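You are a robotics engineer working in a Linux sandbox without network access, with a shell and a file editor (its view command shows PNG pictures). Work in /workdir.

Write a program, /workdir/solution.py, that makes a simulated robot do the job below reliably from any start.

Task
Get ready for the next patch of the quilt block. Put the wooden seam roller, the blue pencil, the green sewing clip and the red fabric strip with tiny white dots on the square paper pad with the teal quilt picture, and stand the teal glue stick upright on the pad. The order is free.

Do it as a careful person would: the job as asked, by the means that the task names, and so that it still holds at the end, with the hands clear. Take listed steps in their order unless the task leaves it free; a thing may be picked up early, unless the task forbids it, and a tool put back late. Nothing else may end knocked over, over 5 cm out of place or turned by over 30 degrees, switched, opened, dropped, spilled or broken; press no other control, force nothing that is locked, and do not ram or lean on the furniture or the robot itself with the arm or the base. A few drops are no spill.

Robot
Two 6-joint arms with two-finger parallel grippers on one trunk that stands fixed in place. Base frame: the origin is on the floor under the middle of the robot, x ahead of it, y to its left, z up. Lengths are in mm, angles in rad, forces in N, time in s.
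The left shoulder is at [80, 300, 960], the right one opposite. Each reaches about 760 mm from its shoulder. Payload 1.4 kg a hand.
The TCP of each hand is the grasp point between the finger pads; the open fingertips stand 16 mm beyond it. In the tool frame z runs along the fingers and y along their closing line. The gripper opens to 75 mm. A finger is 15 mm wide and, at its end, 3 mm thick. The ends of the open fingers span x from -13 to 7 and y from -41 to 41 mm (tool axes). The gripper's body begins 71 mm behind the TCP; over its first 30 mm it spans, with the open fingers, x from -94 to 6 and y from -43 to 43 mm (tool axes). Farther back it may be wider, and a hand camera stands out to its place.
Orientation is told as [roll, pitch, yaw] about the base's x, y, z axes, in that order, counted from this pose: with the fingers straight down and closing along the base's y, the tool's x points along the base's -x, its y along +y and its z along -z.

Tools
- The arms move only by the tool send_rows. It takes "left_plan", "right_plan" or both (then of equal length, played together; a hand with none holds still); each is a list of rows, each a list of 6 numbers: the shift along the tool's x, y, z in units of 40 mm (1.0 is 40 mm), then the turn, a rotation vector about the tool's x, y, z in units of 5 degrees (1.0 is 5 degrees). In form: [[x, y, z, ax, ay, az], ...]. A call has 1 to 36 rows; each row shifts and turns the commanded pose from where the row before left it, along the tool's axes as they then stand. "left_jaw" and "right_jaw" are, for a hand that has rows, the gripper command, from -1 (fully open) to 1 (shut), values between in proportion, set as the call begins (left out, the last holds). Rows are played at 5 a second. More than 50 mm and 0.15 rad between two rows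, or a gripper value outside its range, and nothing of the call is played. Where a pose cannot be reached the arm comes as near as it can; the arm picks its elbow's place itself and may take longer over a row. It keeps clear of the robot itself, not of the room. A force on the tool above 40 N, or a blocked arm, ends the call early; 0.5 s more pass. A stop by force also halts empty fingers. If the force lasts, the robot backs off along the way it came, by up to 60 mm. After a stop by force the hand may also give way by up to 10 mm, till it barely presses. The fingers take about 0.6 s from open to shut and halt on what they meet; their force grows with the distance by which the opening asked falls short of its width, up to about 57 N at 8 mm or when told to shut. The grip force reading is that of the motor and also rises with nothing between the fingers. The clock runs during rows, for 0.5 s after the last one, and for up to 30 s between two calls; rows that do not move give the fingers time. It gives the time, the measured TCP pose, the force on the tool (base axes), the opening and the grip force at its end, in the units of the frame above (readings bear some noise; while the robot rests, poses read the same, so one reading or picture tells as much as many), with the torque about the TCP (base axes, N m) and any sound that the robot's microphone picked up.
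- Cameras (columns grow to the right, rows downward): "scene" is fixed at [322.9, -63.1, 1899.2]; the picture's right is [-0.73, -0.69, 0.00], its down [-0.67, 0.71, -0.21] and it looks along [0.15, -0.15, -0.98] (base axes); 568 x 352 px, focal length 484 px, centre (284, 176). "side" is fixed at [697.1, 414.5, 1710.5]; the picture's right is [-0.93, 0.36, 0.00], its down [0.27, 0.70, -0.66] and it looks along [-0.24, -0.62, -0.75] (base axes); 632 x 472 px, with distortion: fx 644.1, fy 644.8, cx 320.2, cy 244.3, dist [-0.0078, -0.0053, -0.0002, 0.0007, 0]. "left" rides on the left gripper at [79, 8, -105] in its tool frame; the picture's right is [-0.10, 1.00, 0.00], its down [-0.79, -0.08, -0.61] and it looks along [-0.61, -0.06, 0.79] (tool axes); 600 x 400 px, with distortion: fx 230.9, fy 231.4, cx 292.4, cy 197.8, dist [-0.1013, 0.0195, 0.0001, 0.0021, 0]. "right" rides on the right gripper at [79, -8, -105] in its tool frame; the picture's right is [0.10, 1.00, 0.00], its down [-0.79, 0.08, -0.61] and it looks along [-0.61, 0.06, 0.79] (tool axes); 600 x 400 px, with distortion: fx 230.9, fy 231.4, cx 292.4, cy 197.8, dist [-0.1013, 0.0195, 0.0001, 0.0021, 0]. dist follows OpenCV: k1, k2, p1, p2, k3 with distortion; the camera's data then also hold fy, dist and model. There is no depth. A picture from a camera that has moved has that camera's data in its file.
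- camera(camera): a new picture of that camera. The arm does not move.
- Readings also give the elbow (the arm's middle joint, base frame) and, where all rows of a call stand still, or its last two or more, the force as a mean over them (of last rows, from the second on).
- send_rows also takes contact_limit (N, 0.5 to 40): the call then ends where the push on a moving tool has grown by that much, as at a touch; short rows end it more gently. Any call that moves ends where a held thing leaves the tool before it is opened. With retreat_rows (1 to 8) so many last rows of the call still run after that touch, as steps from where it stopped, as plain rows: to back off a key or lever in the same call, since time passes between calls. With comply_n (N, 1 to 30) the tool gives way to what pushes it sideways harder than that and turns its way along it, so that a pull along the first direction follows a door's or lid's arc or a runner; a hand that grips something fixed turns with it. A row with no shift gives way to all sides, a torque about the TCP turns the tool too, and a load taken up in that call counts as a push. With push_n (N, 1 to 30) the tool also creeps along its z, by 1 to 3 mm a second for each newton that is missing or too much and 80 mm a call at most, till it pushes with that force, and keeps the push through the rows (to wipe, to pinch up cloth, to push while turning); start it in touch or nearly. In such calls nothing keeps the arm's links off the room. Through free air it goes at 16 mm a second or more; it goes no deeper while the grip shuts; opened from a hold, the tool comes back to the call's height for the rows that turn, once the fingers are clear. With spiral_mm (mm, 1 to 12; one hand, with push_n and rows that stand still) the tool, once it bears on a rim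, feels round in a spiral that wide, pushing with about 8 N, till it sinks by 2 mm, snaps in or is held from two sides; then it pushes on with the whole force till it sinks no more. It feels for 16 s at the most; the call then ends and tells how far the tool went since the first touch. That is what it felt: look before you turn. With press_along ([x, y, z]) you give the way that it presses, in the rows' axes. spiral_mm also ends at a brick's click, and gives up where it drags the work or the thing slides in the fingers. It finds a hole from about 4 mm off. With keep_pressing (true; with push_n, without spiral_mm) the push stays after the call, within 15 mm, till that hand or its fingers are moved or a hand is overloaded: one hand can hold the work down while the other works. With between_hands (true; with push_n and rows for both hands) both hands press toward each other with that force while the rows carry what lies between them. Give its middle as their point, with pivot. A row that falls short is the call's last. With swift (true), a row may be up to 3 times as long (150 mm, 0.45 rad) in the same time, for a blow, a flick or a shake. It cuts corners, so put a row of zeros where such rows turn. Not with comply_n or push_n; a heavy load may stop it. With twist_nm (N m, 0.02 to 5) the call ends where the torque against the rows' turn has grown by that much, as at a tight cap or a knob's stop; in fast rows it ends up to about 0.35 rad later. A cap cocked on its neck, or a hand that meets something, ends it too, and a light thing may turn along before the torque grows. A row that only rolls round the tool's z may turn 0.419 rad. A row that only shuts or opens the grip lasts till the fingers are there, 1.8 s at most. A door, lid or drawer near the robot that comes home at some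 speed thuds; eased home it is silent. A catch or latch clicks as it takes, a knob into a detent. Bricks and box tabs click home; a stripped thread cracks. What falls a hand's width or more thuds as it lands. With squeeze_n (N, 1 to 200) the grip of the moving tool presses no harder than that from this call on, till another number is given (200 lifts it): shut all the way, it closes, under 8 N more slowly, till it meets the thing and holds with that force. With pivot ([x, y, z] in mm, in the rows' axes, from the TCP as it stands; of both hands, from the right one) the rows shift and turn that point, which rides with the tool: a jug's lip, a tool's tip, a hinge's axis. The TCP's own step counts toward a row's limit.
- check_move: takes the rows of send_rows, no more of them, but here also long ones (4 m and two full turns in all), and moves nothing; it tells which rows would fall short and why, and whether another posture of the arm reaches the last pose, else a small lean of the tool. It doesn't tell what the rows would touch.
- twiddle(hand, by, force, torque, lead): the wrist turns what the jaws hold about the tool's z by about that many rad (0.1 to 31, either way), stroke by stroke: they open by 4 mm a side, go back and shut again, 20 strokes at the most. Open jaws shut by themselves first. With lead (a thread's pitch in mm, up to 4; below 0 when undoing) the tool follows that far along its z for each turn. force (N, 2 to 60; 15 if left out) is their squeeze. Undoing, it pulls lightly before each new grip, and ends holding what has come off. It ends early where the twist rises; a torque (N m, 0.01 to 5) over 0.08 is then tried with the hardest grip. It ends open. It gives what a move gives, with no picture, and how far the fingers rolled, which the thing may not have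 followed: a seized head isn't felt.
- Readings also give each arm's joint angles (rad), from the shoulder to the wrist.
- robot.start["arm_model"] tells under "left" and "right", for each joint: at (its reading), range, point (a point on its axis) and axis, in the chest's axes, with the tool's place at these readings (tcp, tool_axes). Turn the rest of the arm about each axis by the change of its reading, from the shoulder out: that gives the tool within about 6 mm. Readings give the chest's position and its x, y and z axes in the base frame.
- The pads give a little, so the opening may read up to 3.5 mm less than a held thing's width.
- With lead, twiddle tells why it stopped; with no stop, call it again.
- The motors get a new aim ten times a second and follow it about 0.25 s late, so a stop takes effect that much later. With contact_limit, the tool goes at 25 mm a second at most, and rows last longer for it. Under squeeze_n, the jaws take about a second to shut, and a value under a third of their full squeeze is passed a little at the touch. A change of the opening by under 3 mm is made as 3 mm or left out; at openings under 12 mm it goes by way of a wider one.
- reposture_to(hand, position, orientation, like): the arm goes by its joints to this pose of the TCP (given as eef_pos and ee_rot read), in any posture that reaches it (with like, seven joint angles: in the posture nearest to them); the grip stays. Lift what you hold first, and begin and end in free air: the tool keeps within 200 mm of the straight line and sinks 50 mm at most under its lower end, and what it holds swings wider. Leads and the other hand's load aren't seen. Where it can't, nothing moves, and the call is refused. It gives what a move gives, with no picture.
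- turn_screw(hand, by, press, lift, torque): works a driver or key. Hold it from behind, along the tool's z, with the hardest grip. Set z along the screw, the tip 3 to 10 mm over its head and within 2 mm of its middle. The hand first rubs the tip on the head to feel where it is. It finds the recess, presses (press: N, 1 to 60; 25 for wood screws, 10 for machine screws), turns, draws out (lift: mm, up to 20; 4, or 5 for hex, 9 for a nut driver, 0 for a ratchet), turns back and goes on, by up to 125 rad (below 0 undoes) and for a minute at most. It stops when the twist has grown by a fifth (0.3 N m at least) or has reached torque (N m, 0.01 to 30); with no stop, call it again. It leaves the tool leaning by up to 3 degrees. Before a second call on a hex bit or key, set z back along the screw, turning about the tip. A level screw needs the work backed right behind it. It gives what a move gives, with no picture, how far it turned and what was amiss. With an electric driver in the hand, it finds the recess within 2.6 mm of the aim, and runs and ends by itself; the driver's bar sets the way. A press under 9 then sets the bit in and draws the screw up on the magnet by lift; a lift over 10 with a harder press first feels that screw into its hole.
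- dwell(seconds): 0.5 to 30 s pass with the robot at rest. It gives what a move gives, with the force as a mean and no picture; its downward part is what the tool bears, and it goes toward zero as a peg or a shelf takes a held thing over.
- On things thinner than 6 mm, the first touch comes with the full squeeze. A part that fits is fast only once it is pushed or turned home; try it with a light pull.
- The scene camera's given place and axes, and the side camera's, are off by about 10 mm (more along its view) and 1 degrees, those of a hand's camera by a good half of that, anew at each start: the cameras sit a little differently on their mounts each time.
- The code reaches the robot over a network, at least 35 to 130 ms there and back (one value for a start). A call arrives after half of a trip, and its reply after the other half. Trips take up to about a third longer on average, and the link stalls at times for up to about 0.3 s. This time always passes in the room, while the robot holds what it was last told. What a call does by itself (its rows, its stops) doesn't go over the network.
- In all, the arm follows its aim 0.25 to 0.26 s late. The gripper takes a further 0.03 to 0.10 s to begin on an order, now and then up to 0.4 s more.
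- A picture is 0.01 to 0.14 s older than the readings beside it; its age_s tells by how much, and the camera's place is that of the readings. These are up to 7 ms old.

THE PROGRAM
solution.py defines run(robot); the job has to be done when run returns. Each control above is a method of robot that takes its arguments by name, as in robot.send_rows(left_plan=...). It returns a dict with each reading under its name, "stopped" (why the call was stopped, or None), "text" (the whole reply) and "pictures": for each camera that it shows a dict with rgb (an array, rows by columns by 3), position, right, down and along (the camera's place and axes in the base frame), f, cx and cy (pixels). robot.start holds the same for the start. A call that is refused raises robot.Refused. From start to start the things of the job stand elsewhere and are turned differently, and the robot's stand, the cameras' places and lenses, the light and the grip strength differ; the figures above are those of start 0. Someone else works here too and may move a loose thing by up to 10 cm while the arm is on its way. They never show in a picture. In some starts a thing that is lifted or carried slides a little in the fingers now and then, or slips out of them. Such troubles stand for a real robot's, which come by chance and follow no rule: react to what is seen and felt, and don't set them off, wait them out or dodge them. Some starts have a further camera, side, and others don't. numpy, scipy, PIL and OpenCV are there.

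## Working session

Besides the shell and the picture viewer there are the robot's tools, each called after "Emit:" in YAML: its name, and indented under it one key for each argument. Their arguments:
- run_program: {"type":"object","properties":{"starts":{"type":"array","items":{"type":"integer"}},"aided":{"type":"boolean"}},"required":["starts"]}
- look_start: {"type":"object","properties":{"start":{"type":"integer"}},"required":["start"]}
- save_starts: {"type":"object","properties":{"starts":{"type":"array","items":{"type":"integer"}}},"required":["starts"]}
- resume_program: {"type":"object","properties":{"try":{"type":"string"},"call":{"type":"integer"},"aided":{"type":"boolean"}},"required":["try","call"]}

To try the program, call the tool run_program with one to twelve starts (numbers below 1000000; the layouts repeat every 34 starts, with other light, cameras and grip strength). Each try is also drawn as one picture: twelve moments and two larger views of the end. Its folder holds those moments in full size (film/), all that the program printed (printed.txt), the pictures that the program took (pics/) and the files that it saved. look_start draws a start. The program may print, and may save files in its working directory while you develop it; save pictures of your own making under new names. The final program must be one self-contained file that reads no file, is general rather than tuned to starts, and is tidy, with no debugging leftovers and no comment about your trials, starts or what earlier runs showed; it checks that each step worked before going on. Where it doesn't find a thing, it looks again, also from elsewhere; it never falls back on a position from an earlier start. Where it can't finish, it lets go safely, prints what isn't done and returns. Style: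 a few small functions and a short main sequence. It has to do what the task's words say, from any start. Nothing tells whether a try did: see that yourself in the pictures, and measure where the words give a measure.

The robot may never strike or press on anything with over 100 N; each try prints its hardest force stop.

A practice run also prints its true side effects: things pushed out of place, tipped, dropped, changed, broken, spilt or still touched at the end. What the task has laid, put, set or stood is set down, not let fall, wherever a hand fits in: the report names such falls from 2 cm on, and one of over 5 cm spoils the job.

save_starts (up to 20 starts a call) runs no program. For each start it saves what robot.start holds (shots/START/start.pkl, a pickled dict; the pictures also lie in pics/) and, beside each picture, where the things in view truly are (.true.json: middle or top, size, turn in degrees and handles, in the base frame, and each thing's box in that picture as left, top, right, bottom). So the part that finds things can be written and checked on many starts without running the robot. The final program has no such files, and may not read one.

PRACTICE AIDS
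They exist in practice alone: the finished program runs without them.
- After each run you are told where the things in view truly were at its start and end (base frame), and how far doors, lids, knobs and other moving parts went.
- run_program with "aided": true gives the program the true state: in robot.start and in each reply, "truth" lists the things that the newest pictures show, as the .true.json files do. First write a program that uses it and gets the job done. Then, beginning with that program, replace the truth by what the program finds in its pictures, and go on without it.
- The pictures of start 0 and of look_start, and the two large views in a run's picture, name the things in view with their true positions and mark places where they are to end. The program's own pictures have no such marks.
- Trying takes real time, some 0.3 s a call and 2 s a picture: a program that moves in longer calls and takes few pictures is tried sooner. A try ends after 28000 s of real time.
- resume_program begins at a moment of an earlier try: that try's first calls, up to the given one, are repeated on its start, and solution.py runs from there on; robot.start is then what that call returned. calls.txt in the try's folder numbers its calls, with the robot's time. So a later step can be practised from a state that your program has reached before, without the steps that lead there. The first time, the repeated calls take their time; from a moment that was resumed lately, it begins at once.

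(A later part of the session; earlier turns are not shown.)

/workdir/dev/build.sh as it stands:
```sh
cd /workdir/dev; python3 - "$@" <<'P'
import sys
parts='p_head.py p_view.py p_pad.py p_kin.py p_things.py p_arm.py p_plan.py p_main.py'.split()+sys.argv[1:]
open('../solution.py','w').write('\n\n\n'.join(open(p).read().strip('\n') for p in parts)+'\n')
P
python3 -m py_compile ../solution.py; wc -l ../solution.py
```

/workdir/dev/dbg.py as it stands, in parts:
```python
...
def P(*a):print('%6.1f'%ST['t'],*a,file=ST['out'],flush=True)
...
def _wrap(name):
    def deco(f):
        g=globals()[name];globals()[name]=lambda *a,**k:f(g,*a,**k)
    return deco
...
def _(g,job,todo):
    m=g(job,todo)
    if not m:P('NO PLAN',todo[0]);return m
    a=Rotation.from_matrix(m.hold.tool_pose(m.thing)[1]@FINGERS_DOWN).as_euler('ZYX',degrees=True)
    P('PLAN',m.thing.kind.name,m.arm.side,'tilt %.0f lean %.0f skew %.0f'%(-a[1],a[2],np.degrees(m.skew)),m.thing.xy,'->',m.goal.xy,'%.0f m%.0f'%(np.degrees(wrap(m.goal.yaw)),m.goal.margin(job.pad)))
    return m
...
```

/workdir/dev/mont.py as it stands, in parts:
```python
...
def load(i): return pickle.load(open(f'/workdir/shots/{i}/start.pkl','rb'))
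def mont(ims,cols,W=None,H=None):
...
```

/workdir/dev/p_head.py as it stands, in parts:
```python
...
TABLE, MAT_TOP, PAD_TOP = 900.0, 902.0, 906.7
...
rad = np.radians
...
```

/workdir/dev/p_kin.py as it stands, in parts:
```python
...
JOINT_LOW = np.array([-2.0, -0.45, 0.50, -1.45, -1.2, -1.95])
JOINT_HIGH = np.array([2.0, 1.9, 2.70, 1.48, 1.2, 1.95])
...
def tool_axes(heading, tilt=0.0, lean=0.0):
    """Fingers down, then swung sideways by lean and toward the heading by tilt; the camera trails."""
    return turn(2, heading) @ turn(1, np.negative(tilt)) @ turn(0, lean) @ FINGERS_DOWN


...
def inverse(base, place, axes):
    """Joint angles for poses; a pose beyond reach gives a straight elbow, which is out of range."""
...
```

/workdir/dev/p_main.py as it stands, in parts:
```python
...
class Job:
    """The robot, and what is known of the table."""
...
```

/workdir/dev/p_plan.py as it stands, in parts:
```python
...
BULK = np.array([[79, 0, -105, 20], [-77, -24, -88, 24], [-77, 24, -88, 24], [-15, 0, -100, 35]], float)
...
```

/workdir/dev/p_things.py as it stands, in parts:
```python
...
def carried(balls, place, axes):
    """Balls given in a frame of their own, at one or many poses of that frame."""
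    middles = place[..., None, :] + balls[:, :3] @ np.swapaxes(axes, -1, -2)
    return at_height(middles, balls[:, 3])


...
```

View /workdir/runs/025_start28/film.png

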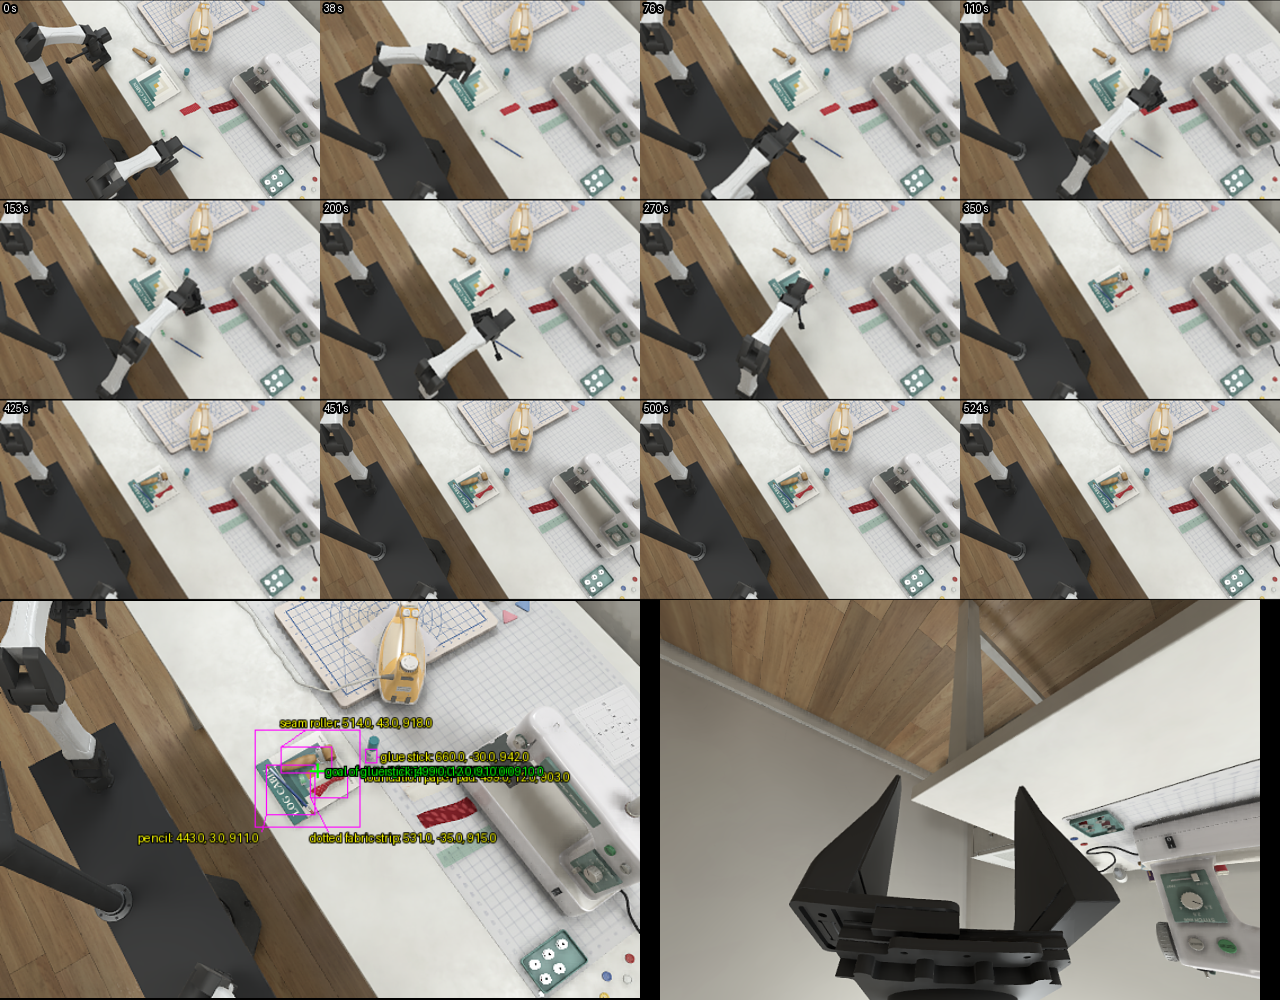

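```bash
cd /workdir/runs; ls 025_start28/pics | grep png | tr '\n' ' '; echo; ls 025_start31/pics | grep png | tr '\n' ' '; cat /workdir/dev/mont.py
```

```text
000_left.png 000_right.png 000_scene.png 000_side.png 007_scene.png 010_left.png 012_left.png 015_left.png 018_left.png 021_left.png 024_left.png 027_scene.png 030_right.png 032_right.png 035_right.png 037_right.png 040_right.png 042_right.png 045_scene.png 046_scene.png 049_right.png 052_right.png 067_right.png 070_scene.png 074_right.png 077_right.png 089_scene.png 101_right.png 104_scene.png 107_right.png 111_right.png 120_scene.png 129_right.png 131_scene.png 133_right.png 136_right.png 147_scene.png 155_right.png 159_scene.png 162_left.png 165_left.png 175_scene.png 186_left.png 189_scene.png 192_right.png 195_right.png 197_right.png 201_right.png 204_scene.png 207_right.png 209_right.png 213_scene.png 216_right.png 219_right.png 223_scene.png 226_right.png 228_right.png 231_right.png 235_scene.png 238_right.png 241_right.png 245_scene.png 248_right.png 251_right.png 254_scene.png 257_right.png 260_right.png 263_scene.png 264_scene.png 
000_left.png 000_right.png 000_scene.png 000_side.png 004_scene.png 006_left.png 009_left.png 012_left.png 014_left.png 017_left.png 019_left.png 022_scene.png 025_right.png 027_right.png 030_right.png 033_right.png 036_right.png 039_right.png 042_scene.png 043_scene.png 047_right.png 051_right.png 061_scene.png 074_right.png 078_scene.png 081_right.png 084_right.png 094_scene.png 106_right.png 110_scene.png 112_right.png 116_right.png 126_scene.png 137_right.png 140_scene.png 142_left.png 145_left.png 158_scene.png 167_left.png 170_scene.png 173_left.png 176_left.png 184_scene.png 192_left.png 195_scene.png 196_scene.png 198_left.png import pickle,numpy as np,cv2,json,sys
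from PIL import Image
def load(i): return pickle.load(open(f'/workdir/shots/{i}/start.pkl','rb'))
def mont(ims,cols,W=None,H=None):
    W=W or max(i.shape[1] for i in ims);H=H or max(i.shape[0] for i in ims)
    rows=(len(ims)+cols-1)//cols
    M=np.zeros((rows*H,cols*W,3),np.uint8)
    for k,i in enumerate(ims):
        i=i[:H,:W]
        M[k//cols*H:k//cols*H+i.shape[0],k%cols*W:k%cols*W+i.shape[1]]=i
    return M
```

```bash
cd /workdir/dev; python3 - <<'P'
from mont import *
R='/workdir/runs/025_start%d/pics/%s.png'
a=[cv2.imread(R%(28,n)) for n in '192_right 195_right 197_right 201_right'.split()]
b=[cv2.imread(R%(31,n)) for n in '137_right 167_left 192_left 198_left'.split()]
cv2.imwrite('z.png',mont(a+b,2))
P
cat >> dbg.py <<'P'
@_wrap('grip_cost')
def _(g,job,move,thing):
    r=g(job,move,thing)
    if r>12:P('  grip cost %.0f'%r,thing.xy)
    return r
P
sh build.sh dbg.py
```

```text
1280 ../solution.py
```

View /workdir/dev/z.png

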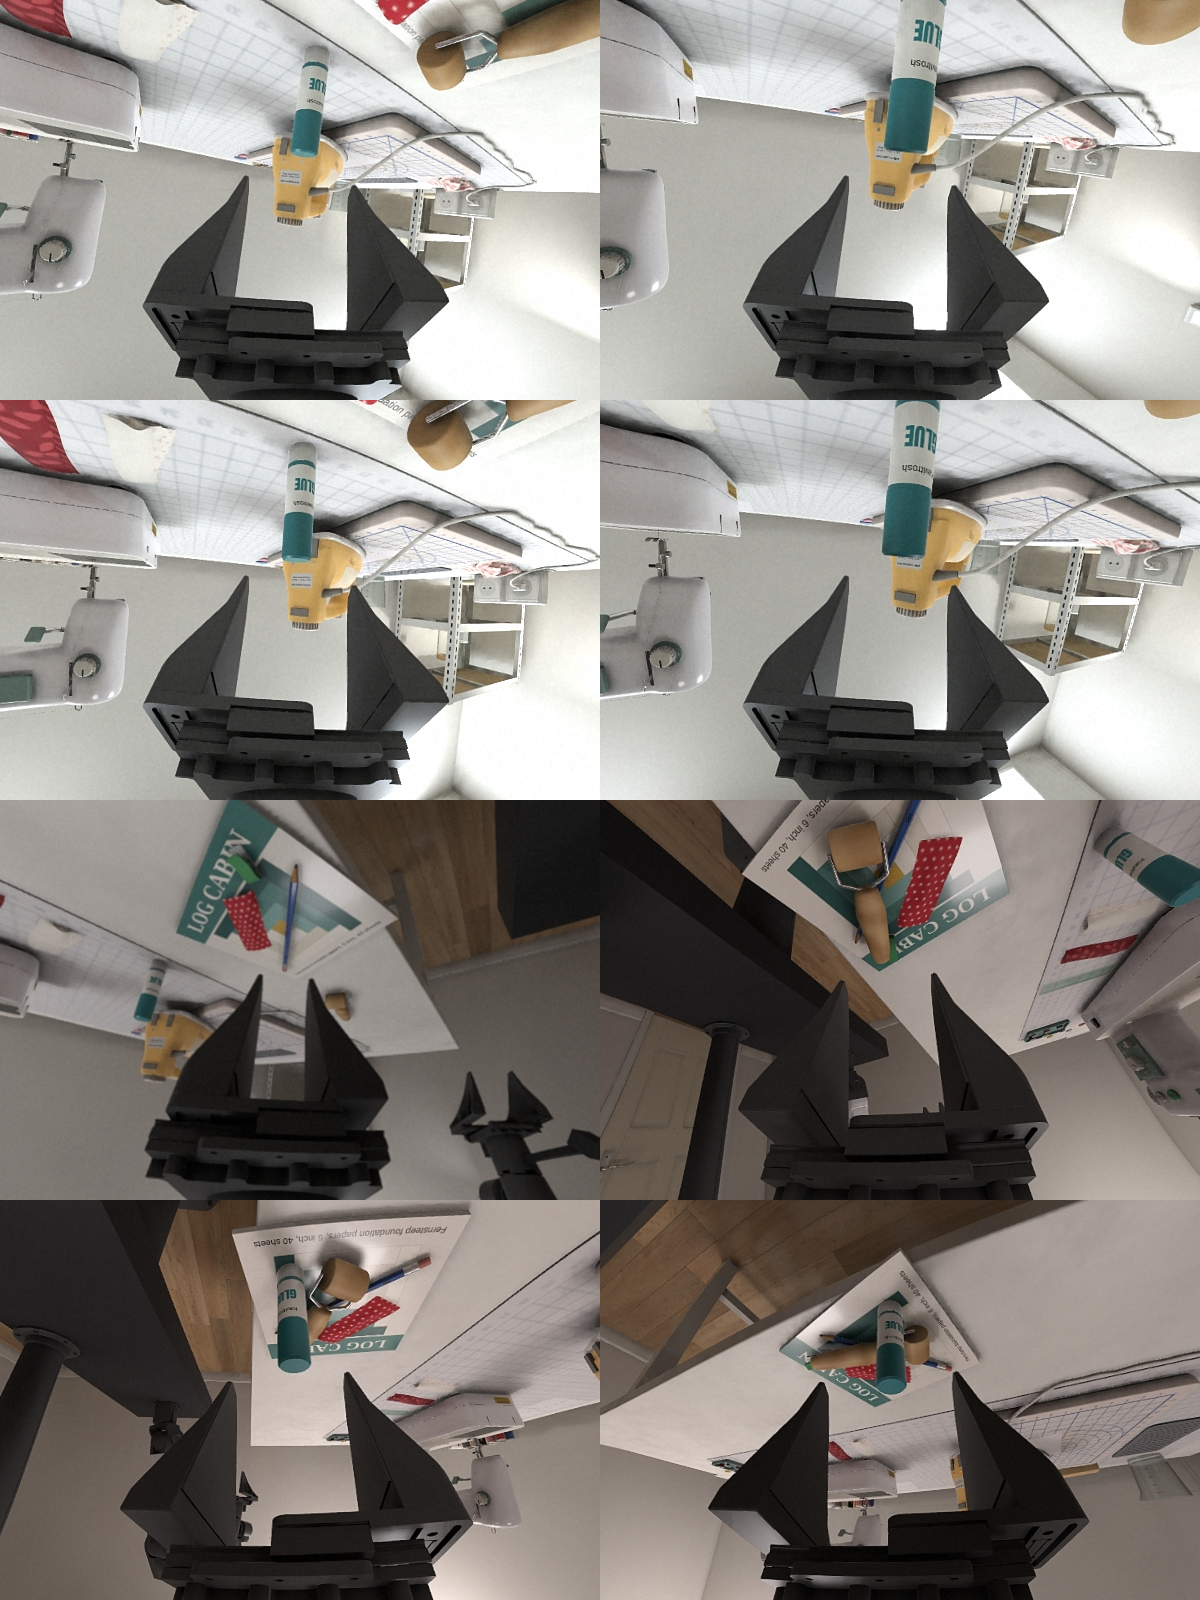

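Emit:
run_program:
  starts: [28,31]
  aided: true

```text
start 28: the program ran to its end; ended at 462 s after 193 calls; force stops 0; side effects: none; picture: runs/026_start28/film.png
truly, at the start (base frame, mm): dotted fabric strip middle [589.0, -176.0, 902.0], its own corners [[540.0, -152.0, 900.0], [546.0, -188.0, 900.0], [638.0, -198.0, 900.0], [632.0, -161.0, 900.0]], 100% lying open; foundation paper pad middle [508.0, 15.0, 903.0], turned 90.0 degrees; seam roller middle [549.0, 197.0, 911.0], turned -69.0 degrees; pencil middle [467.0, -321.0, 904.0], turned -65.0 degrees; glue stick middle [660.0, -30.0, 942.0], turned -90.0 degrees; green clip jaw middle [413.0, -204.0, 908.0], turned to -0.0 degrees (shut 0.0, open 36.0); seam roller wheel middle [571.0, 139.0, 915.0], turned to 9.5 degrees (shut 0.0, open 360.0); iron cord middle [669.0, 465.0, 921.0]; seam allowance ruler middle [723.0, -345.0, 904.0], turned -4.0 degrees; dark striped fabric strip middle [733.0, -251.0, 903.0], its own corners [[666.0, -217.0, 903.0], [665.0, -254.0, 903.0], [800.0, -282.0, 904.0], [801.0, -245.0, 904.0]], 100% lying open; dark leafy fabric strip middle [734.0, -256.0, 905.0], its own corners [[668.0, -221.0, 904.0], [666.0, -257.0, 903.0], [800.0, -288.0, 903.0], [802.0, -252.0, 905.0]], 100% lying open; pale dotted fabric strip middle [733.0, -167.0, 903.0], its own corners [[680.0, -133.0, 903.0], [678.0, -170.0, 903.0], [787.0, -198.0, 903.0], [788.0, -161.0, 903.0]], 100% lying open
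truly, at the end (base frame, mm): dotted fabric strip middle [485.0, 68.0, 910.0], its own corners [[434.0, 65.0, 907.0], [451.0, 40.0, 908.0], [535.0, 66.0, 907.0], [518.0, 97.0, 907.0]], 100% lying open; foundation paper pad middle [509.0, 14.0, 903.0], turned 91.0 degrees; seam roller middle [502.0, 18.0, 918.0], turned 17.0 degrees; pencil middle [503.0, -56.0, 911.0], turned 1.0 degrees; sewing clip middle [508.0, -27.0, 911.0], turned 15.0 degrees; glue stick middle [660.0, -30.0, 942.0], turned -90.0 degrees
truly, parts that move: green clip jaw turns from 0 (shut) to 36 (open) degrees: -0 at the start, -0 to 0.1 on the way, -0 at the end; seam roller wheel turns from 0 (shut) to 360 (open) degrees: 9.5 at the start, 9.5 to 17.2 on the way, 17.2 at the end; iron heat dial turns from 0 (shut) to 210 (open) degrees: 0 at the start, 0 to 0 on the way, 0 at the end; iron steam button slides from 0 (shut) to 4 (open) mm: -0 at the start, -0 to -0 on the way, -0 at the end; thread tension dial turns from -90 (shut) to 90 (open) degrees: -0 at the start, -0 to -0 on the way, -0 at the end; bobbin cover slides from 0 (shut) to 45 (open) mm: 0 at the start, 0 to 0 on the way, 0 at the end; sewing machine power switch turns from -14 (shut) to 14 (open) degrees: 14 at the start, 14 to 14 on the way, 14 at the end; iron spray button slides from 0 (shut) to 4 (open) mm: -0 at the start, -0 to -0 on the way, -0 at the end
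Not set down on the pad: glue stick
sim 462 s, real 260 s

start 31: the program ran to its end; ended at 364 s after 167 calls; force stops 0; side effects: none; picture: runs/026_start31/film.png
truly, at the start (base frame, mm): dotted fabric strip middle [539.0, -26.0, 902.0], its own corners [[490.0, -2.0, 900.0], [496.0, -38.0, 900.0], [588.0, -48.0, 900.0], [582.0, -11.0, 900.0]], 100% lying open; foundation paper pad middle [398.0, 167.0, 903.0], turned -164.0 degrees; seam roller middle [460.0, 436.0, 911.0], turned -109.0 degrees; pencil middle [405.0, -186.0, 904.0], turned 111.0 degrees; sewing clip middle [506.0, -102.0, 904.0], turned 46.0 degrees; glue stick middle [610.0, 120.0, 942.0], turned -90.0 degrees; seam roller wheel middle [440.0, 378.0, 915.0], turned to 9.5 degrees (shut 0.0, open 360.0); glue stick cap middle [610.0, 120.0, 982.0], turned -90.0 degrees; spare bobbin middle [628.0, -487.0, 912.0], turned -90.0 degrees; wound bobbin middle [628.0, -523.0, 912.0], turned -90.0 degrees; wound bobbin middle [668.0, -487.0, 912.0], turned -90.0 degrees
truly, at the end (base frame, mm): dotted fabric strip middle [387.0, 160.0, 909.0], its own corners [[336.0, 141.0, 907.0], [366.0, 120.0, 907.0], [436.0, 179.0, 907.0], [405.0, 201.0, 907.0]], 100% lying open; foundation paper pad middle [401.0, 160.0, 903.0], turned -164.0 degrees; seam roller middle [409.0, 106.0, 918.0], turned -161.0 degrees; pencil middle [383.0, 222.0, 911.0], turned -173.0 degrees; sewing clip middle [333.0, 196.0, 911.0], turned 44.0 degrees; glue stick middle [460.0, 173.0, 947.0], turned -44.0 degrees; iron cord middle [619.0, 615.0, 921.0]; wound bobbin middle [628.0, -523.0, 912.0], turned -90.0 degrees; spare bobbin middle [628.0, -487.0, 912.0], turned -90.0 degrees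; green clip jaw middle [334.0, 197.0, 915.0], turned to -0.0 degrees (shut 0.0, open 36.0); spare bobbin middle [668.0, -523.0, 912.0], turned -90.0 degrees
truly, parts that move: seam roller wheel turns from 0 (shut) to 360 (open) degrees: 9.5 at the start, 9.5 to 10.4 on the way, 10.3 at the end; green clip jaw turns from 0 (shut) to 36 (open) degrees: -0 at the start, -0 to 0.2 on the way, -0 at the end; iron heat dial turns from 0 (shut) to 210 (open) degrees: 0 at the start, 0 to 0 on the way, 0 at the end; sewing machine power switch turns from -14 (shut) to 14 (open) degrees: 14 at the start, 14 to 14 on the way, 14 at the end; speed slider slides from 0 (shut) to 40 (open) mm: 0 at the start, 0 to 0 on the way, 0 at the end; thread tension dial turns from -90 (shut) to 90 (open) degrees: -0 at the start, -0 to -0 on the way, -0 at the end; bobbin cover slides from 0 (shut) to 45 (open) mm: 0 at the start, 0 to 0 on the way, 0 at the end; stitch length dial turns from -60 (shut) to 60 (open) degrees: -60 at the start, -60 to -60 on the way, -60 at the end
All five things are on the pad.
sim 364 s, real 226 s
```

```bash
cd /workdir/runs; cut -c1-170 026_start28/dbg.txt | grep -n "" | sed -n '1,4p;48,75p'; grep PLAN 026_start31/dbg.txt; grep -c . 025_start31/calls.txt
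```

```text
1:  13.6 pad [487.5  24.3] 90.1307041432295 True
2:  49.7 cal left ssssss share 0.77 tips 0.1 [-0.3  0.1 -0.  -1.8  0.8  0.6] [-30.4  11.5   2.2  -2.6  -8.    7.3] [-0.9  0.1 -0.2]
3:  87.6 cal right ssssss share 0.77 tips 0.0 [-0.3  0.2 -1.1 -3.8  0.8  2.8] [-43.6   9.3  -1.1   7.1  -5.    0.1] [ 0.2 -0.1 -0.3]
4:  94.3 PLAN fabric strip right tilt 40 lean 0 skew 0 [ 567.3 -165.8] -> [460.5  73.8] -165 m13
48:       [ 13. ,   0. ,  12.5],
49:       [ 13. ,  -6.2,  10.8],
50:       [ 13. , -10.8,   6.2],
51:       [ 13. , -12.5,   0. ],
52:       [ 13. , -10.8,  -6.2],
53:       [ 13. ,  -6.3, -10.8],
54:       [ 13. ,  -0. , -12.5],
55:       [ 13. ,   6.3, -10.8],
56:       [ 13. ,  10.8,  -6.3],
57:       [ 47. ,  12.5,   0. ],
58:       [ 47. ,  10.8,   6.2],
59:       [ 47. ,   6.3,  10.8],
60:       [ 47. ,   0. ,  12.5],
61:       [ 47. ,  -6.2,  10.8],
62:       [ 47. , -10.8,   6.2],
63:       [ 47. , -12.5,   0. ],
64:       [ 47. , -10.8,  -6.2],
65:       [ 47. ,  -6.3, -10.8],
66:       [ 47. ,  -0. , -12.5],
67:       [ 47. ,   6.3, -10.8],
68:       [ 47. ,  10.8,  -6.3]])], balls=array([[-38. ,   0. ,   0. ,  13. ],
69:       [-25.7,   0. ,   0. ,  13. ],
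70:       [-13.3,   0. ,   0. ,  13. ],
71:       [ -1. ,   0. ,   0. ,  13. ],
72:       [ 11.3,   0. ,   0. ,  13. ],
73:       [ 23.7,   0. ,   0. ,  13. ],
74:       [ 36. ,   0. ,   0. ,  13. ]]), rest=12.5, width=(18, 29), opening=65), xy=array([646., -16.]), yaw=0.0, upright=True, ground=array(902.))
75: 331.9 PLAN glue stick right tilt 60 lean 0 skew 30 [638. -22.] -> [537.6  -7.3] 75 m33
  94.7 PLAN fabric strip right tilt 35 lean 0 skew 0 [540.4 -37.9] -> [375.7 154.2] -149 m19
 155.3 PLAN sewing clip right tilt 35 lean -0 skew 0 [ 506.6 -115.2] -> [324.5 186.5] -134 m12
 207.8 PLAN pencil left tilt 40 lean 9 skew 0 [ 404.7 -195.9] -> [381.9 216.2] -179 m7
 264.7 PLAN seam roller left tilt 15 lean 0 skew 0 [457.6 417.1] -> [398.9  91.5] -164 m6
 310.2 PLAN glue stick left tilt 45 lean 0 skew -30 [612. 109.] -> [459.2 159.8] 16 m21
168
```

```bash
cd /workdir/dev; cat tplan.py
```

```text
from lib import *
S=pickle.load(open('scene.pkl','rb'))
NAMES={'fabric strip':'dotted fabric strip'}
class R: pass
def mkjob(i):
    r=R();r.start=load(i);job=Job(r)
    v,pad,T=S[i];job.scene=V(v);job.pad=pad=Pad(**pad)
    tp=T['foundation paper pad'];tp=Pad(np.array(tp['centre'][:2]),rad(tp['yaw']))
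    job.ready=job.arms
    for a in job.arms:a.errors[6:8]=pad.middle-tp.middle
    for k in KINDS:
        t=T[NAMES.get(k.name,k.name)];xy=pad.outward(tp.inward(np.array(t['centre'][:2])));y=rad(t.get('yaw',-6))+pad.yaw-tp.yaw
        job.things[k]=Thing(k,xy+(k is ROLLER)*10*unit(y),y,k is GLUE)
    return job
def draw(job):
    im=np.full((260,260,3),255,np.uint8);P=lambda xy:tuple(np.round((job.pad.middle-xy)[::-1]+130).astype(int))
    cv2.polylines(im,[np.array([P(job.pad.outward(PAD_HALF*s)) for s in([1,1],[1,-1],[-1,-1],[-1,1])])],True,(0,0,0))
    for t,c in zip(job.things.values(),((255,0,0),(0,180,0),(0,0,255),(200,130,50),(0,150,150))):
        for b in t.balls():cv2.circle(im,P(b[:2]),int(b[3]),c,-1)
    return im
def simulate(job):
    s=''
    for _ in range(9):
        todo=[job.things[k] for k in KINDS if not job.done(k)]
        if not todo:break
        m=plan(job,todo)
        if not m:s+=' NOPLAN '+todo[0].kind.name;break
        a=Rotation.from_matrix(m.hold.tool_pose(m.thing)[1]@FINGERS_DOWN).as_euler('ZYX',degrees=True)
        pl,ax=m.hold.tool_pose(m.goal);g=gap(carried(hand_balls(m.thing.kind.opening),pl,ax),job.obstacles(m.thing))
        s+=' | %s %s t%2.0f l%2.0f s%3.0f m%3.0f g%3.0f'%(m.thing.kind.name.split()[-1][:3],m.arm.side[0],-a[1],a[2],np.degrees(m.skew)*(not m.thing.upright),m.goal.margin(job.pad),g)
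        job.things[m.thing.kind]=m.goal
    return s
if __name__=='__main__':
    ims=[]
    for i in range(20):
        job=mkjob(i);t0=time.time();s=simulate(job);print('%2d'%i,s,'%.1fs'%(time.time()-t0));ims.append(draw(job))
    Image.fromarray(mont(ims,7)).save('z.png')
```

```bash
cd /workdir/runs; grep -E "^ *[0-9]+\.[0-9] " 026_start28/dbg.txt | cut -c1-130 | awk '$1>290' | head -50; cd ../dev; sed -i "s/P('NO PLAN',todo\[0\])/P('NO PLAN',todo[0].kind.name,todo[0].xy)/" dbg.py; ls /workdir/shots; grep -l scene.pkl *.py
```

```text
 290.9   touch err [1.9 0.3 0.9] lag [1.3 2.  5.6] level -0.2 w 26.6
 300.1   find#20 hand roller: [489.9  30.1]   16 c0.84 m24 err [-1.2  0.2] -1
 307.7 PLAN glue stick right tilt 60 lean 0 skew 30 [638. -22.] -> [528.6  -7.4] 75 m42
 319.1   find#22 hand stick: [641. -19.]    0 up c0.91 m-71 err [-1.3  1.4] 0
 322.2   find#23 hand stick: [646. -16.]    0 up c0.90 m-76 err [-4.3  6.4] 0
 322.2   grip cost 1000 [646. -16.]
 322.2 NO PLAN Thing(kind=Kind(name='glue stick', hue=186, hue_span=22, saturation=0.26, parts=[array([[ 13. ,  12.5,   0. ],
 331.9 PLAN glue stick right tilt 60 lean 0 skew 30 [638. -22.] -> [537.6  -7.3] 75 m33
 343.2   find#25 hand stick: [643. -18.]    0 up c0.92 m-73 err [-2.3  3.4] 0
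 343.2   grip cost 1000 [643. -18.]
 343.2 NO PLAN Thing(kind=Kind(name='glue stick', hue=186, hue_span=22, saturation=0.26, parts=[array([[ 13. ,  12.5,   0. ],
 352.1 PLAN glue stick right tilt 60 lean 0 skew 30 [638. -22.] -> [537.7 -16.4] 30 m32
 363.4   find#27 hand stick: [643. -18.]    0 up c0.92 m-73 err [-2.3  3.4] 0
 363.4   grip cost 1000 [643. -18.]
 363.4 NO PLAN Thing(kind=Kind(name='glue stick', hue=186, hue_span=22, saturation=0.26, parts=[array([[ 13. ,  12.5,   0. ],
 372.3 PLAN glue stick right tilt 60 lean 0 skew 30 [638. -22.] -> [546.6 -11.8] 60 m23
 383.7   find#29 hand stick: [641. -19.]    0 up c0.91 m-71 err [-1.3  1.4] 0
 386.8   find#30 hand stick: [646. -16.]    0 up c0.90 m-76 err [-4.3  6.4] 0
 386.8   grip cost 1000 [646. -16.]
 386.8 NO PLAN Thing(kind=Kind(name='glue stick', hue=186, hue_span=22, saturation=0.26, parts=[array([[ 13. ,  12.5,   0. ],
 396.6 PLAN glue stick right tilt 60 lean 0 skew 30 [638. -22.] -> [533.1 -16.4] 15 m37
 407.9   find#32 hand stick: [641. -19.]    0 up c0.91 m-71 err [-1.3  1.4] 0
 411.3   find#33 hand stick: [646. -16.]    0 up c0.89 m-76 err [-4.3  6.4] 0
 411.3   grip cost 1000 [646. -16.]
 411.3 NO PLAN Thing(kind=Kind(name='glue stick', hue=186, hue_span=22, saturation=0.26, parts=[array([[ 13. ,  12.5,   0. ],
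 420.9 PLAN glue stick right tilt 60 lean 0 skew 30 [638. -22.] -> [537.7 -16.4] 15 m33
 432.3   find#35 hand stick: [643. -18.]    0 up c0.92 m-73 err [-2.3  3.4] 0
 432.3   grip cost 1000 [643. -18.]
 432.3 NO PLAN Thing(kind=Kind(name='glue stick', hue=186, hue_span=22, saturation=0.26, parts=[array([[ 13. ,  12.5,   0. ],
 441.2 PLAN glue stick right tilt 60 lean 0 skew 30 [638. -22.] -> [528.7 -11.9] 45 m41
 452.5   find#37 hand stick: [644. -17.]    0 up c0.90 m-74 err [-3.3  4.4] 0
 452.5   grip cost 1000 [644. -17.]
 452.5 NO PLAN Thing(kind=Kind(name='glue stick', hue=186, hue_span=22, saturation=0.26, parts=[array([[ 13. ,  12.5,   0. ],
0
1
10
11
12
13
14
15
16
17
18
19
2
3
4
5
6
7
8
9
t14.py
t15.py
t16.py
t2.py
tplan.py
```

Emit:
save_starts:
  starts: [20,21,22,23,24,25,26,27,28,29,30,31,32,33]

```text
shots/20: start.pkl, pics/000_scene.true.json, pics/000_right.true.json, pics/000_left.true.json, pics/000_side.true.json
shots/21: start.pkl, pics/000_scene.true.json, pics/000_right.true.json, pics/000_left.true.json, pics/000_side.true.json
shots/22: start.pkl, pics/000_scene.true.json, pics/000_right.true.json, pics/000_left.true.json, pics/000_side.true.json
shots/23: start.pkl, pics/000_scene.true.json, pics/000_right.true.json, pics/000_left.true.json, pics/000_side.true.json
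shots/24: start.pkl, pics/000_scene.true.json, pics/000_right.true.json, pics/000_left.true.json, pics/000_side.true.json
shots/25: start.pkl, pics/000_scene.true.json, pics/000_right.true.json, pics/000_left.true.json, pics/000_side.true.json
shots/26: start.pkl, pics/000_scene.true.json, pics/000_right.true.json, pics/000_left.true.json, pics/000_side.true.json
shots/27: start.pkl, pics/000_scene.true.json, pics/000_right.true.json, pics/000_left.true.json, pics/000_side.true.json
shots/28: start.pkl, pics/000_scene.true.json, pics/000_right.true.json, pics/000_left.true.json, pics/000_side.true.json
shots/29: start.pkl, pics/000_scene.true.json, pics/000_right.true.json, pics/000_left.true.json, pics/000_side.true.json
shots/30: start.pkl, pics/000_scene.true.json, pics/000_right.true.json, pics/000_left.true.json, pics/000_side.true.json
shots/31: start.pkl, pics/000_scene.true.json, pics/000_right.true.json, pics/000_left.true.json, pics/000_side.true.json
shots/32: start.pkl, pics/000_scene.true.json, pics/000_right.true.json, pics/000_left.true.json, pics/000_side.true.json
shots/33: start.pkl, pics/000_scene.true.json, pics/000_right.true.json, pics/000_left.true.json, pics/000_side.true.json
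```

```bash
cd /workdir/dev; export OMP_NUM_THREADS=1 OPENBLAS_NUM_THREADS=1; cat > t38.py <<'P'
from lib import *
s=load(28);print(np.array(s['arm_model']['right']['range']))
base=np.array([80,0,960.])
for elbow in .52,.45,.40:
  for up,tip in (0,4),(0,9),(8,4),(8,9),(16,4),(16,9),(30,4):
    o=[]
    for tilt in 45,50,55,60,65,70,75:
        ax=tool_axes(0.,rad(tilt));d=np.arange(560,720,1.)
        pl=np.c_[80+d,0*d,0*d+952+up]-ax@[0,0,tip]
        J=[inverse(base,pl+[0,0,h],np.tile(ax,(len(d),1,1))) for h in (0,40)]
        lo=JOINT_LOW+.02;lo[2]=elbow
        ok=np.all([((j>lo)&(j<JOINT_HIGH-.02)).all(1) for j in J],0)
        low=(carried(BULK,pl[0],ax)[:,2]-BULK[:,3]).min()-PAD_TOP
        o.append('%d:%s(%3.0f)'%(tilt,d[ok].max() if ok.any() else '-',low))
    print(elbow,up,tip,*o)
print(J[0][80])
P
python3 t38.py; sed -n 1,30p t2.py
```

```text
[[-2.58  3.02]
 [-1.54  2.06]
 [ 0.    0.  ]
 [ 0.03  3.05]
 [-1.54  1.54]
 [ 0.03  3.11]
 [-2.06  2.06]]
0.52 0 4 45:615.0( 47) 50:638.0( 35) 55:661.0( 23) 60:683.0( 11) 65:703.0( -0) 70:719.0(-12) 75:719.0(-23)
0.52 0 9 45:616.0( 50) 50:641.0( 38) 55:664.0( 26) 60:686.0( 14) 65:706.0(  2) 70:719.0(-10) 75:719.0(-22)
0.52 8 4 45:610.0( 55) 50:634.0( 43) 55:658.0( 31) 60:679.0( 19) 65:700.0(  8) 70:718.0( -4) 75:719.0(-15)
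0.52 8 9 45:612.0( 58) 50:637.0( 46) 55:660.0( 34) 60:683.0( 22) 65:703.0( 10) 70:719.0( -2) 75:719.0(-14)
0.52 16 4 45:606.0( 63) 50:630.0( 51) 55:654.0( 39) 60:676.0( 27) 65:696.0( 16) 70:715.0(  4) 75:719.0( -7)
0.52 16 9 45:607.0( 66) 50:632.0( 54) 55:656.0( 42) 60:679.0( 30) 65:700.0( 18) 70:719.0(  6) 75:719.0( -6)
0.52 30 4 45:598.0( 77) 50:623.0( 65) 55:647.0( 53) 60:669.0( 41) 65:691.0( 30) 70:710.0( 18) 75:719.0(  7)
0.45 0 4 45:617.0( 47) 50:641.0( 35) 55:664.0( 23) 60:685.0( 11) 65:705.0( -0) 70:719.0(-12) 75:719.0(-23)
0.45 0 9 45:619.0( 50) 50:643.0( 38) 55:666.0( 26) 60:688.0( 14) 65:709.0(  2) 70:719.0(-10) 75:719.0(-22)
0.45 8 4 45:613.0( 55) 50:637.0( 43) 55:660.0( 31) 60:682.0( 19) 65:702.0(  8) 70:719.0( -4) 75:719.0(-15)
0.45 8 9 45:614.0( 58) 50:639.0( 46) 55:663.0( 34) 60:685.0( 22) 65:706.0( 10) 70:719.0( -2) 75:719.0(-14)
0.45 16 4 45:608.0( 63) 50:633.0( 51) 55:656.0( 39) 60:678.0( 27) 65:699.0( 16) 70:717.0(  4) 75:719.0( -7)
0.45 16 9 45:610.0( 66) 50:635.0( 54) 55:659.0( 42) 60:682.0( 30) 65:702.0( 18) 70:719.0(  6) 75:719.0( -6)
0.45 30 4 45:600.0( 77) 50:625.0( 65) 55:649.0( 53) 60:672.0( 41) 65:693.0( 30) 70:712.0( 18) 75:719.0(  7)
0.4 0 4 45:618.0( 47) 50:642.0( 35) 55:665.0( 23) 60:686.0( 11) 65:706.0( -0) 70:719.0(-12) 75:719.0(-23)
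0.4 0 9 45:620.0( 50) 50:644.0( 38) 55:668.0( 26) 60:690.0( 14) 65:710.0(  2) 70:719.0(-10) 75:719.0(-22)
0.4 8 4 45:614.0( 55) 50:638.0( 43) 55:661.0( 31) 60:683.0( 19) 65:703.0(  8) 70:719.0( -4) 75:719.0(-15)
0.4 8 9 45:616.0( 58) 50:640.0( 46) 55:664.0( 34) 60:686.0( 22) 65:707.0( 10) 70:719.0( -2) 75:719.0(-14)
0.4 16 4 45:610.0( 63) 50:634.0( 51) 55:658.0( 39) 60:680.0( 27) 65:700.0( 16) 70:719.0(  4) 75:719.0( -7)
0.4 16 9 45:611.0( 66) 50:636.0( 54) 55:660.0( 42) 60:683.0( 30) 65:704.0( 18) 70:719.0(  6) 75:719.0( -6)
0.4 30 4 45:602.0( 77) 50:627.0( 65) 55:650.0( 53) 60:673.0( 41) 65:694.0( 30) 70:713.0( 18) 75:719.0(  7)
[ 0.    0.64  1.51 -0.32 -0.    0.  ]
for f in('p_head','p_view','p_pad'):exec(open(f+'.py').read())
from mont import *
np.set_printoptions(precision=2,suppress=True,linewidth=200)
D=pickle.load(open('scene.pkl','rb'));S={}
for i,(v,p,T) in D.items():
    v=View(**v);p=Pad(**p);tp=T['foundation paper pad'];tp=Pad(np.array(tp['centre'][:2]),rad(tp['yaw']))
    top=v.colours(at_height(grid((350,-450),(650,450),4.),904)).reshape(-1,3)
    k=top.sum(1)>np.percentile(top.sum(1),50);white=np.median(top[k],0)
    G=np.array(T['glue stick']['centre'][:2])
    X=dict(T,leafy=dict(centre=G+[74,-226]),ruler=dict(centre=G+[63,-315]),mat=dict(centre=G+[100,-60]),floor=dict(centre=[260,G[1]-100]),table=dict(centre=G+[-70,130]))
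    for n,lo,hi,z,top in(('pencil',(-55,-7),(55,7),904,.25),('sewing clip',(-20,-10),(20,10),906,.3),('seam roller',(-50,-8),(15,8),912,.8),('dotted fabric strip',(-35,-10),(35,10),902,1),('glue stick',(-12,-12),(12,12),985,.6),('leafy',(-40,-8),(40,8),904,1),('ruler',(-40,-10),(40,10),904,1),('mat',(-30,-20),(30,20),904,1),('floor',(-10,-50),(10,50),904,1),
        ('foundation paper pad',(-60,60),(60,64),907,1),('foundation paper pad ',(-50,41),(50,50),907,1),('foundation paper pad  ',(-22,6),(22,16),907,1),('foundation paper pad   ',(-7,-15),(7,-1),907,1),('foundation paper pad    ',(-42,-50),(-32,10),907,1)):
        t=X[n.strip()];g=grid(lo,hi,1.)
        w=p.outward(tp.inward(Pad(np.array(t['centre'][:2]),rad(t.get('yaw',0))).outward(g)))
        c=(v.colours(at_height(w,z))/white).reshape(-1,3);ch=np.ptp(c,axis=1);c=c[ch>=np.quantile(ch,1-top)].mean(0)
        a,b=c[0]-(c[1]+c[2])/2,(c[1]-c[2])*.866
        S.setdefault(n,[]).append([np.degrees(np.arctan2(b,a)),np.hypot(a,b)*100,c.max()*100])
for n,a in S.items():
    a=np.array(a).round().astype(int);print(n);[print('   ',k,*a[:,j]) for j,k in enumerate('hcv')]
```

```bash
cd /workdir/dev; export OMP_NUM_THREADS=1 OPENBLAS_NUM_THREADS=1; cat > t38.py <<'P'
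from lib import *
class R: pass
r=R();r.start=load(28);job=Job(r);a=job.arms[1];print(a.read_base)
a.errors[:9]=np.r_[rad([-0.3,0.2,-1.1,-3.8,0.8,2.8]),-43.6,9.3,-1.1]
print(np.linalg.norm([646,-16]-a.base[:2]))
base=a.read_base*[1,0,1]
for elbow in .52,.40:
  for up,tip in (0,4),(0,9),(8,4),(8,9),(16,4),(16,9),(30,4):
    o=[]
    for tilt in 45,50,55,60,65,70,75:
        ax=tool_axes(0.,rad(tilt));d=np.arange(560,720,1.)
        pl=np.c_[base[0]+d,0*d,0*d+952+up]-ax@[0,0,tip]
        J=[inverse(base,pl+[0,0,h],np.tile(ax,(len(d),1,1))) for h in (0,40)]
        lo=JOINT_LOW+.02;lo[2]=elbow
        ok=np.all([((j>lo)&(j<JOINT_HIGH-.02)).all(1) for j in J],0)
        low=(carried(BULK,pl[0],ax)[:,2]-BULK[:,3]).min()-PAD_TOP
        o.append('%d:%s(%3.0f)'%(tilt,d[ok].max() if ok.any() else '-',low))
    print(elbow,up,tip,*o)
print(J[0][80])
P
python3 t38.py; grep -l "scene.pkl','wb" *.py; sed -n 1,14p t1.py
```

```text
[  60.2 -299.9  959.9]
686.6946337346753
0.52 0 4 45:615.0( 47) 50:638.0( 35) 55:661.0( 23) 60:683.0( 11) 65:702.0( -0) 70:719.0(-12) 75:719.0(-23)
0.52 0 9 45:616.0( 50) 50:641.0( 38) 55:664.0( 26) 60:686.0( 14) 65:706.0(  2) 70:719.0(-10) 75:719.0(-22)
0.52 8 4 45:610.0( 55) 50:634.0( 43) 55:658.0( 31) 60:679.0( 19) 65:700.0(  8) 70:718.0( -4) 75:719.0(-15)
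0.52 8 9 45:612.0( 58) 50:637.0( 46) 55:660.0( 34) 60:683.0( 22) 65:703.0( 10) 70:719.0( -2) 75:719.0(-14)
0.52 16 4 45:606.0( 63) 50:630.0( 51) 55:654.0( 39) 60:676.0( 27) 65:696.0( 16) 70:715.0(  4) 75:719.0( -7)
0.52 16 9 45:607.0( 66) 50:632.0( 54) 55:656.0( 42) 60:679.0( 30) 65:700.0( 18) 70:719.0(  6) 75:719.0( -6)
0.52 30 4 45:598.0( 77) 50:623.0( 65) 55:647.0( 53) 60:669.0( 41) 65:690.0( 30) 70:710.0( 18) 75:719.0(  7)
0.4 0 4 45:618.0( 47) 50:642.0( 35) 55:665.0( 23) 60:686.0( 11) 65:706.0( -0) 70:719.0(-12) 75:719.0(-23)
0.4 0 9 45:620.0( 50) 50:644.0( 38) 55:668.0( 26) 60:690.0( 14) 65:710.0(  2) 70:719.0(-10) 75:719.0(-22)
0.4 8 4 45:614.0( 55) 50:638.0( 43) 55:661.0( 31) 60:683.0( 19) 65:703.0(  8) 70:719.0( -4) 75:719.0(-15)
0.4 8 9 45:616.0( 58) 50:640.0( 46) 55:664.0( 34) 60:686.0( 22) 65:707.0( 10) 70:719.0( -2) 75:719.0(-14)
0.4 16 4 45:610.0( 63) 50:634.0( 51) 55:657.0( 39) 60:680.0( 27) 65:700.0( 16) 70:719.0(  4) 75:719.0( -7)
0.4 16 9 45:611.0( 66) 50:636.0( 54) 55:660.0( 42) 60:683.0( 30) 65:704.0( 18) 70:719.0(  6) 75:719.0( -6)
0.4 30 4 45:602.0( 77) 50:627.0( 65) 55:650.0( 53) 60:673.0( 41) 65:694.0( 30) 70:713.0( 18) 75:719.0(  7)
[ 0.    0.64  1.51 -0.32 -0.    0.  ]sed: can't read t1.py: No such file or directory
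```

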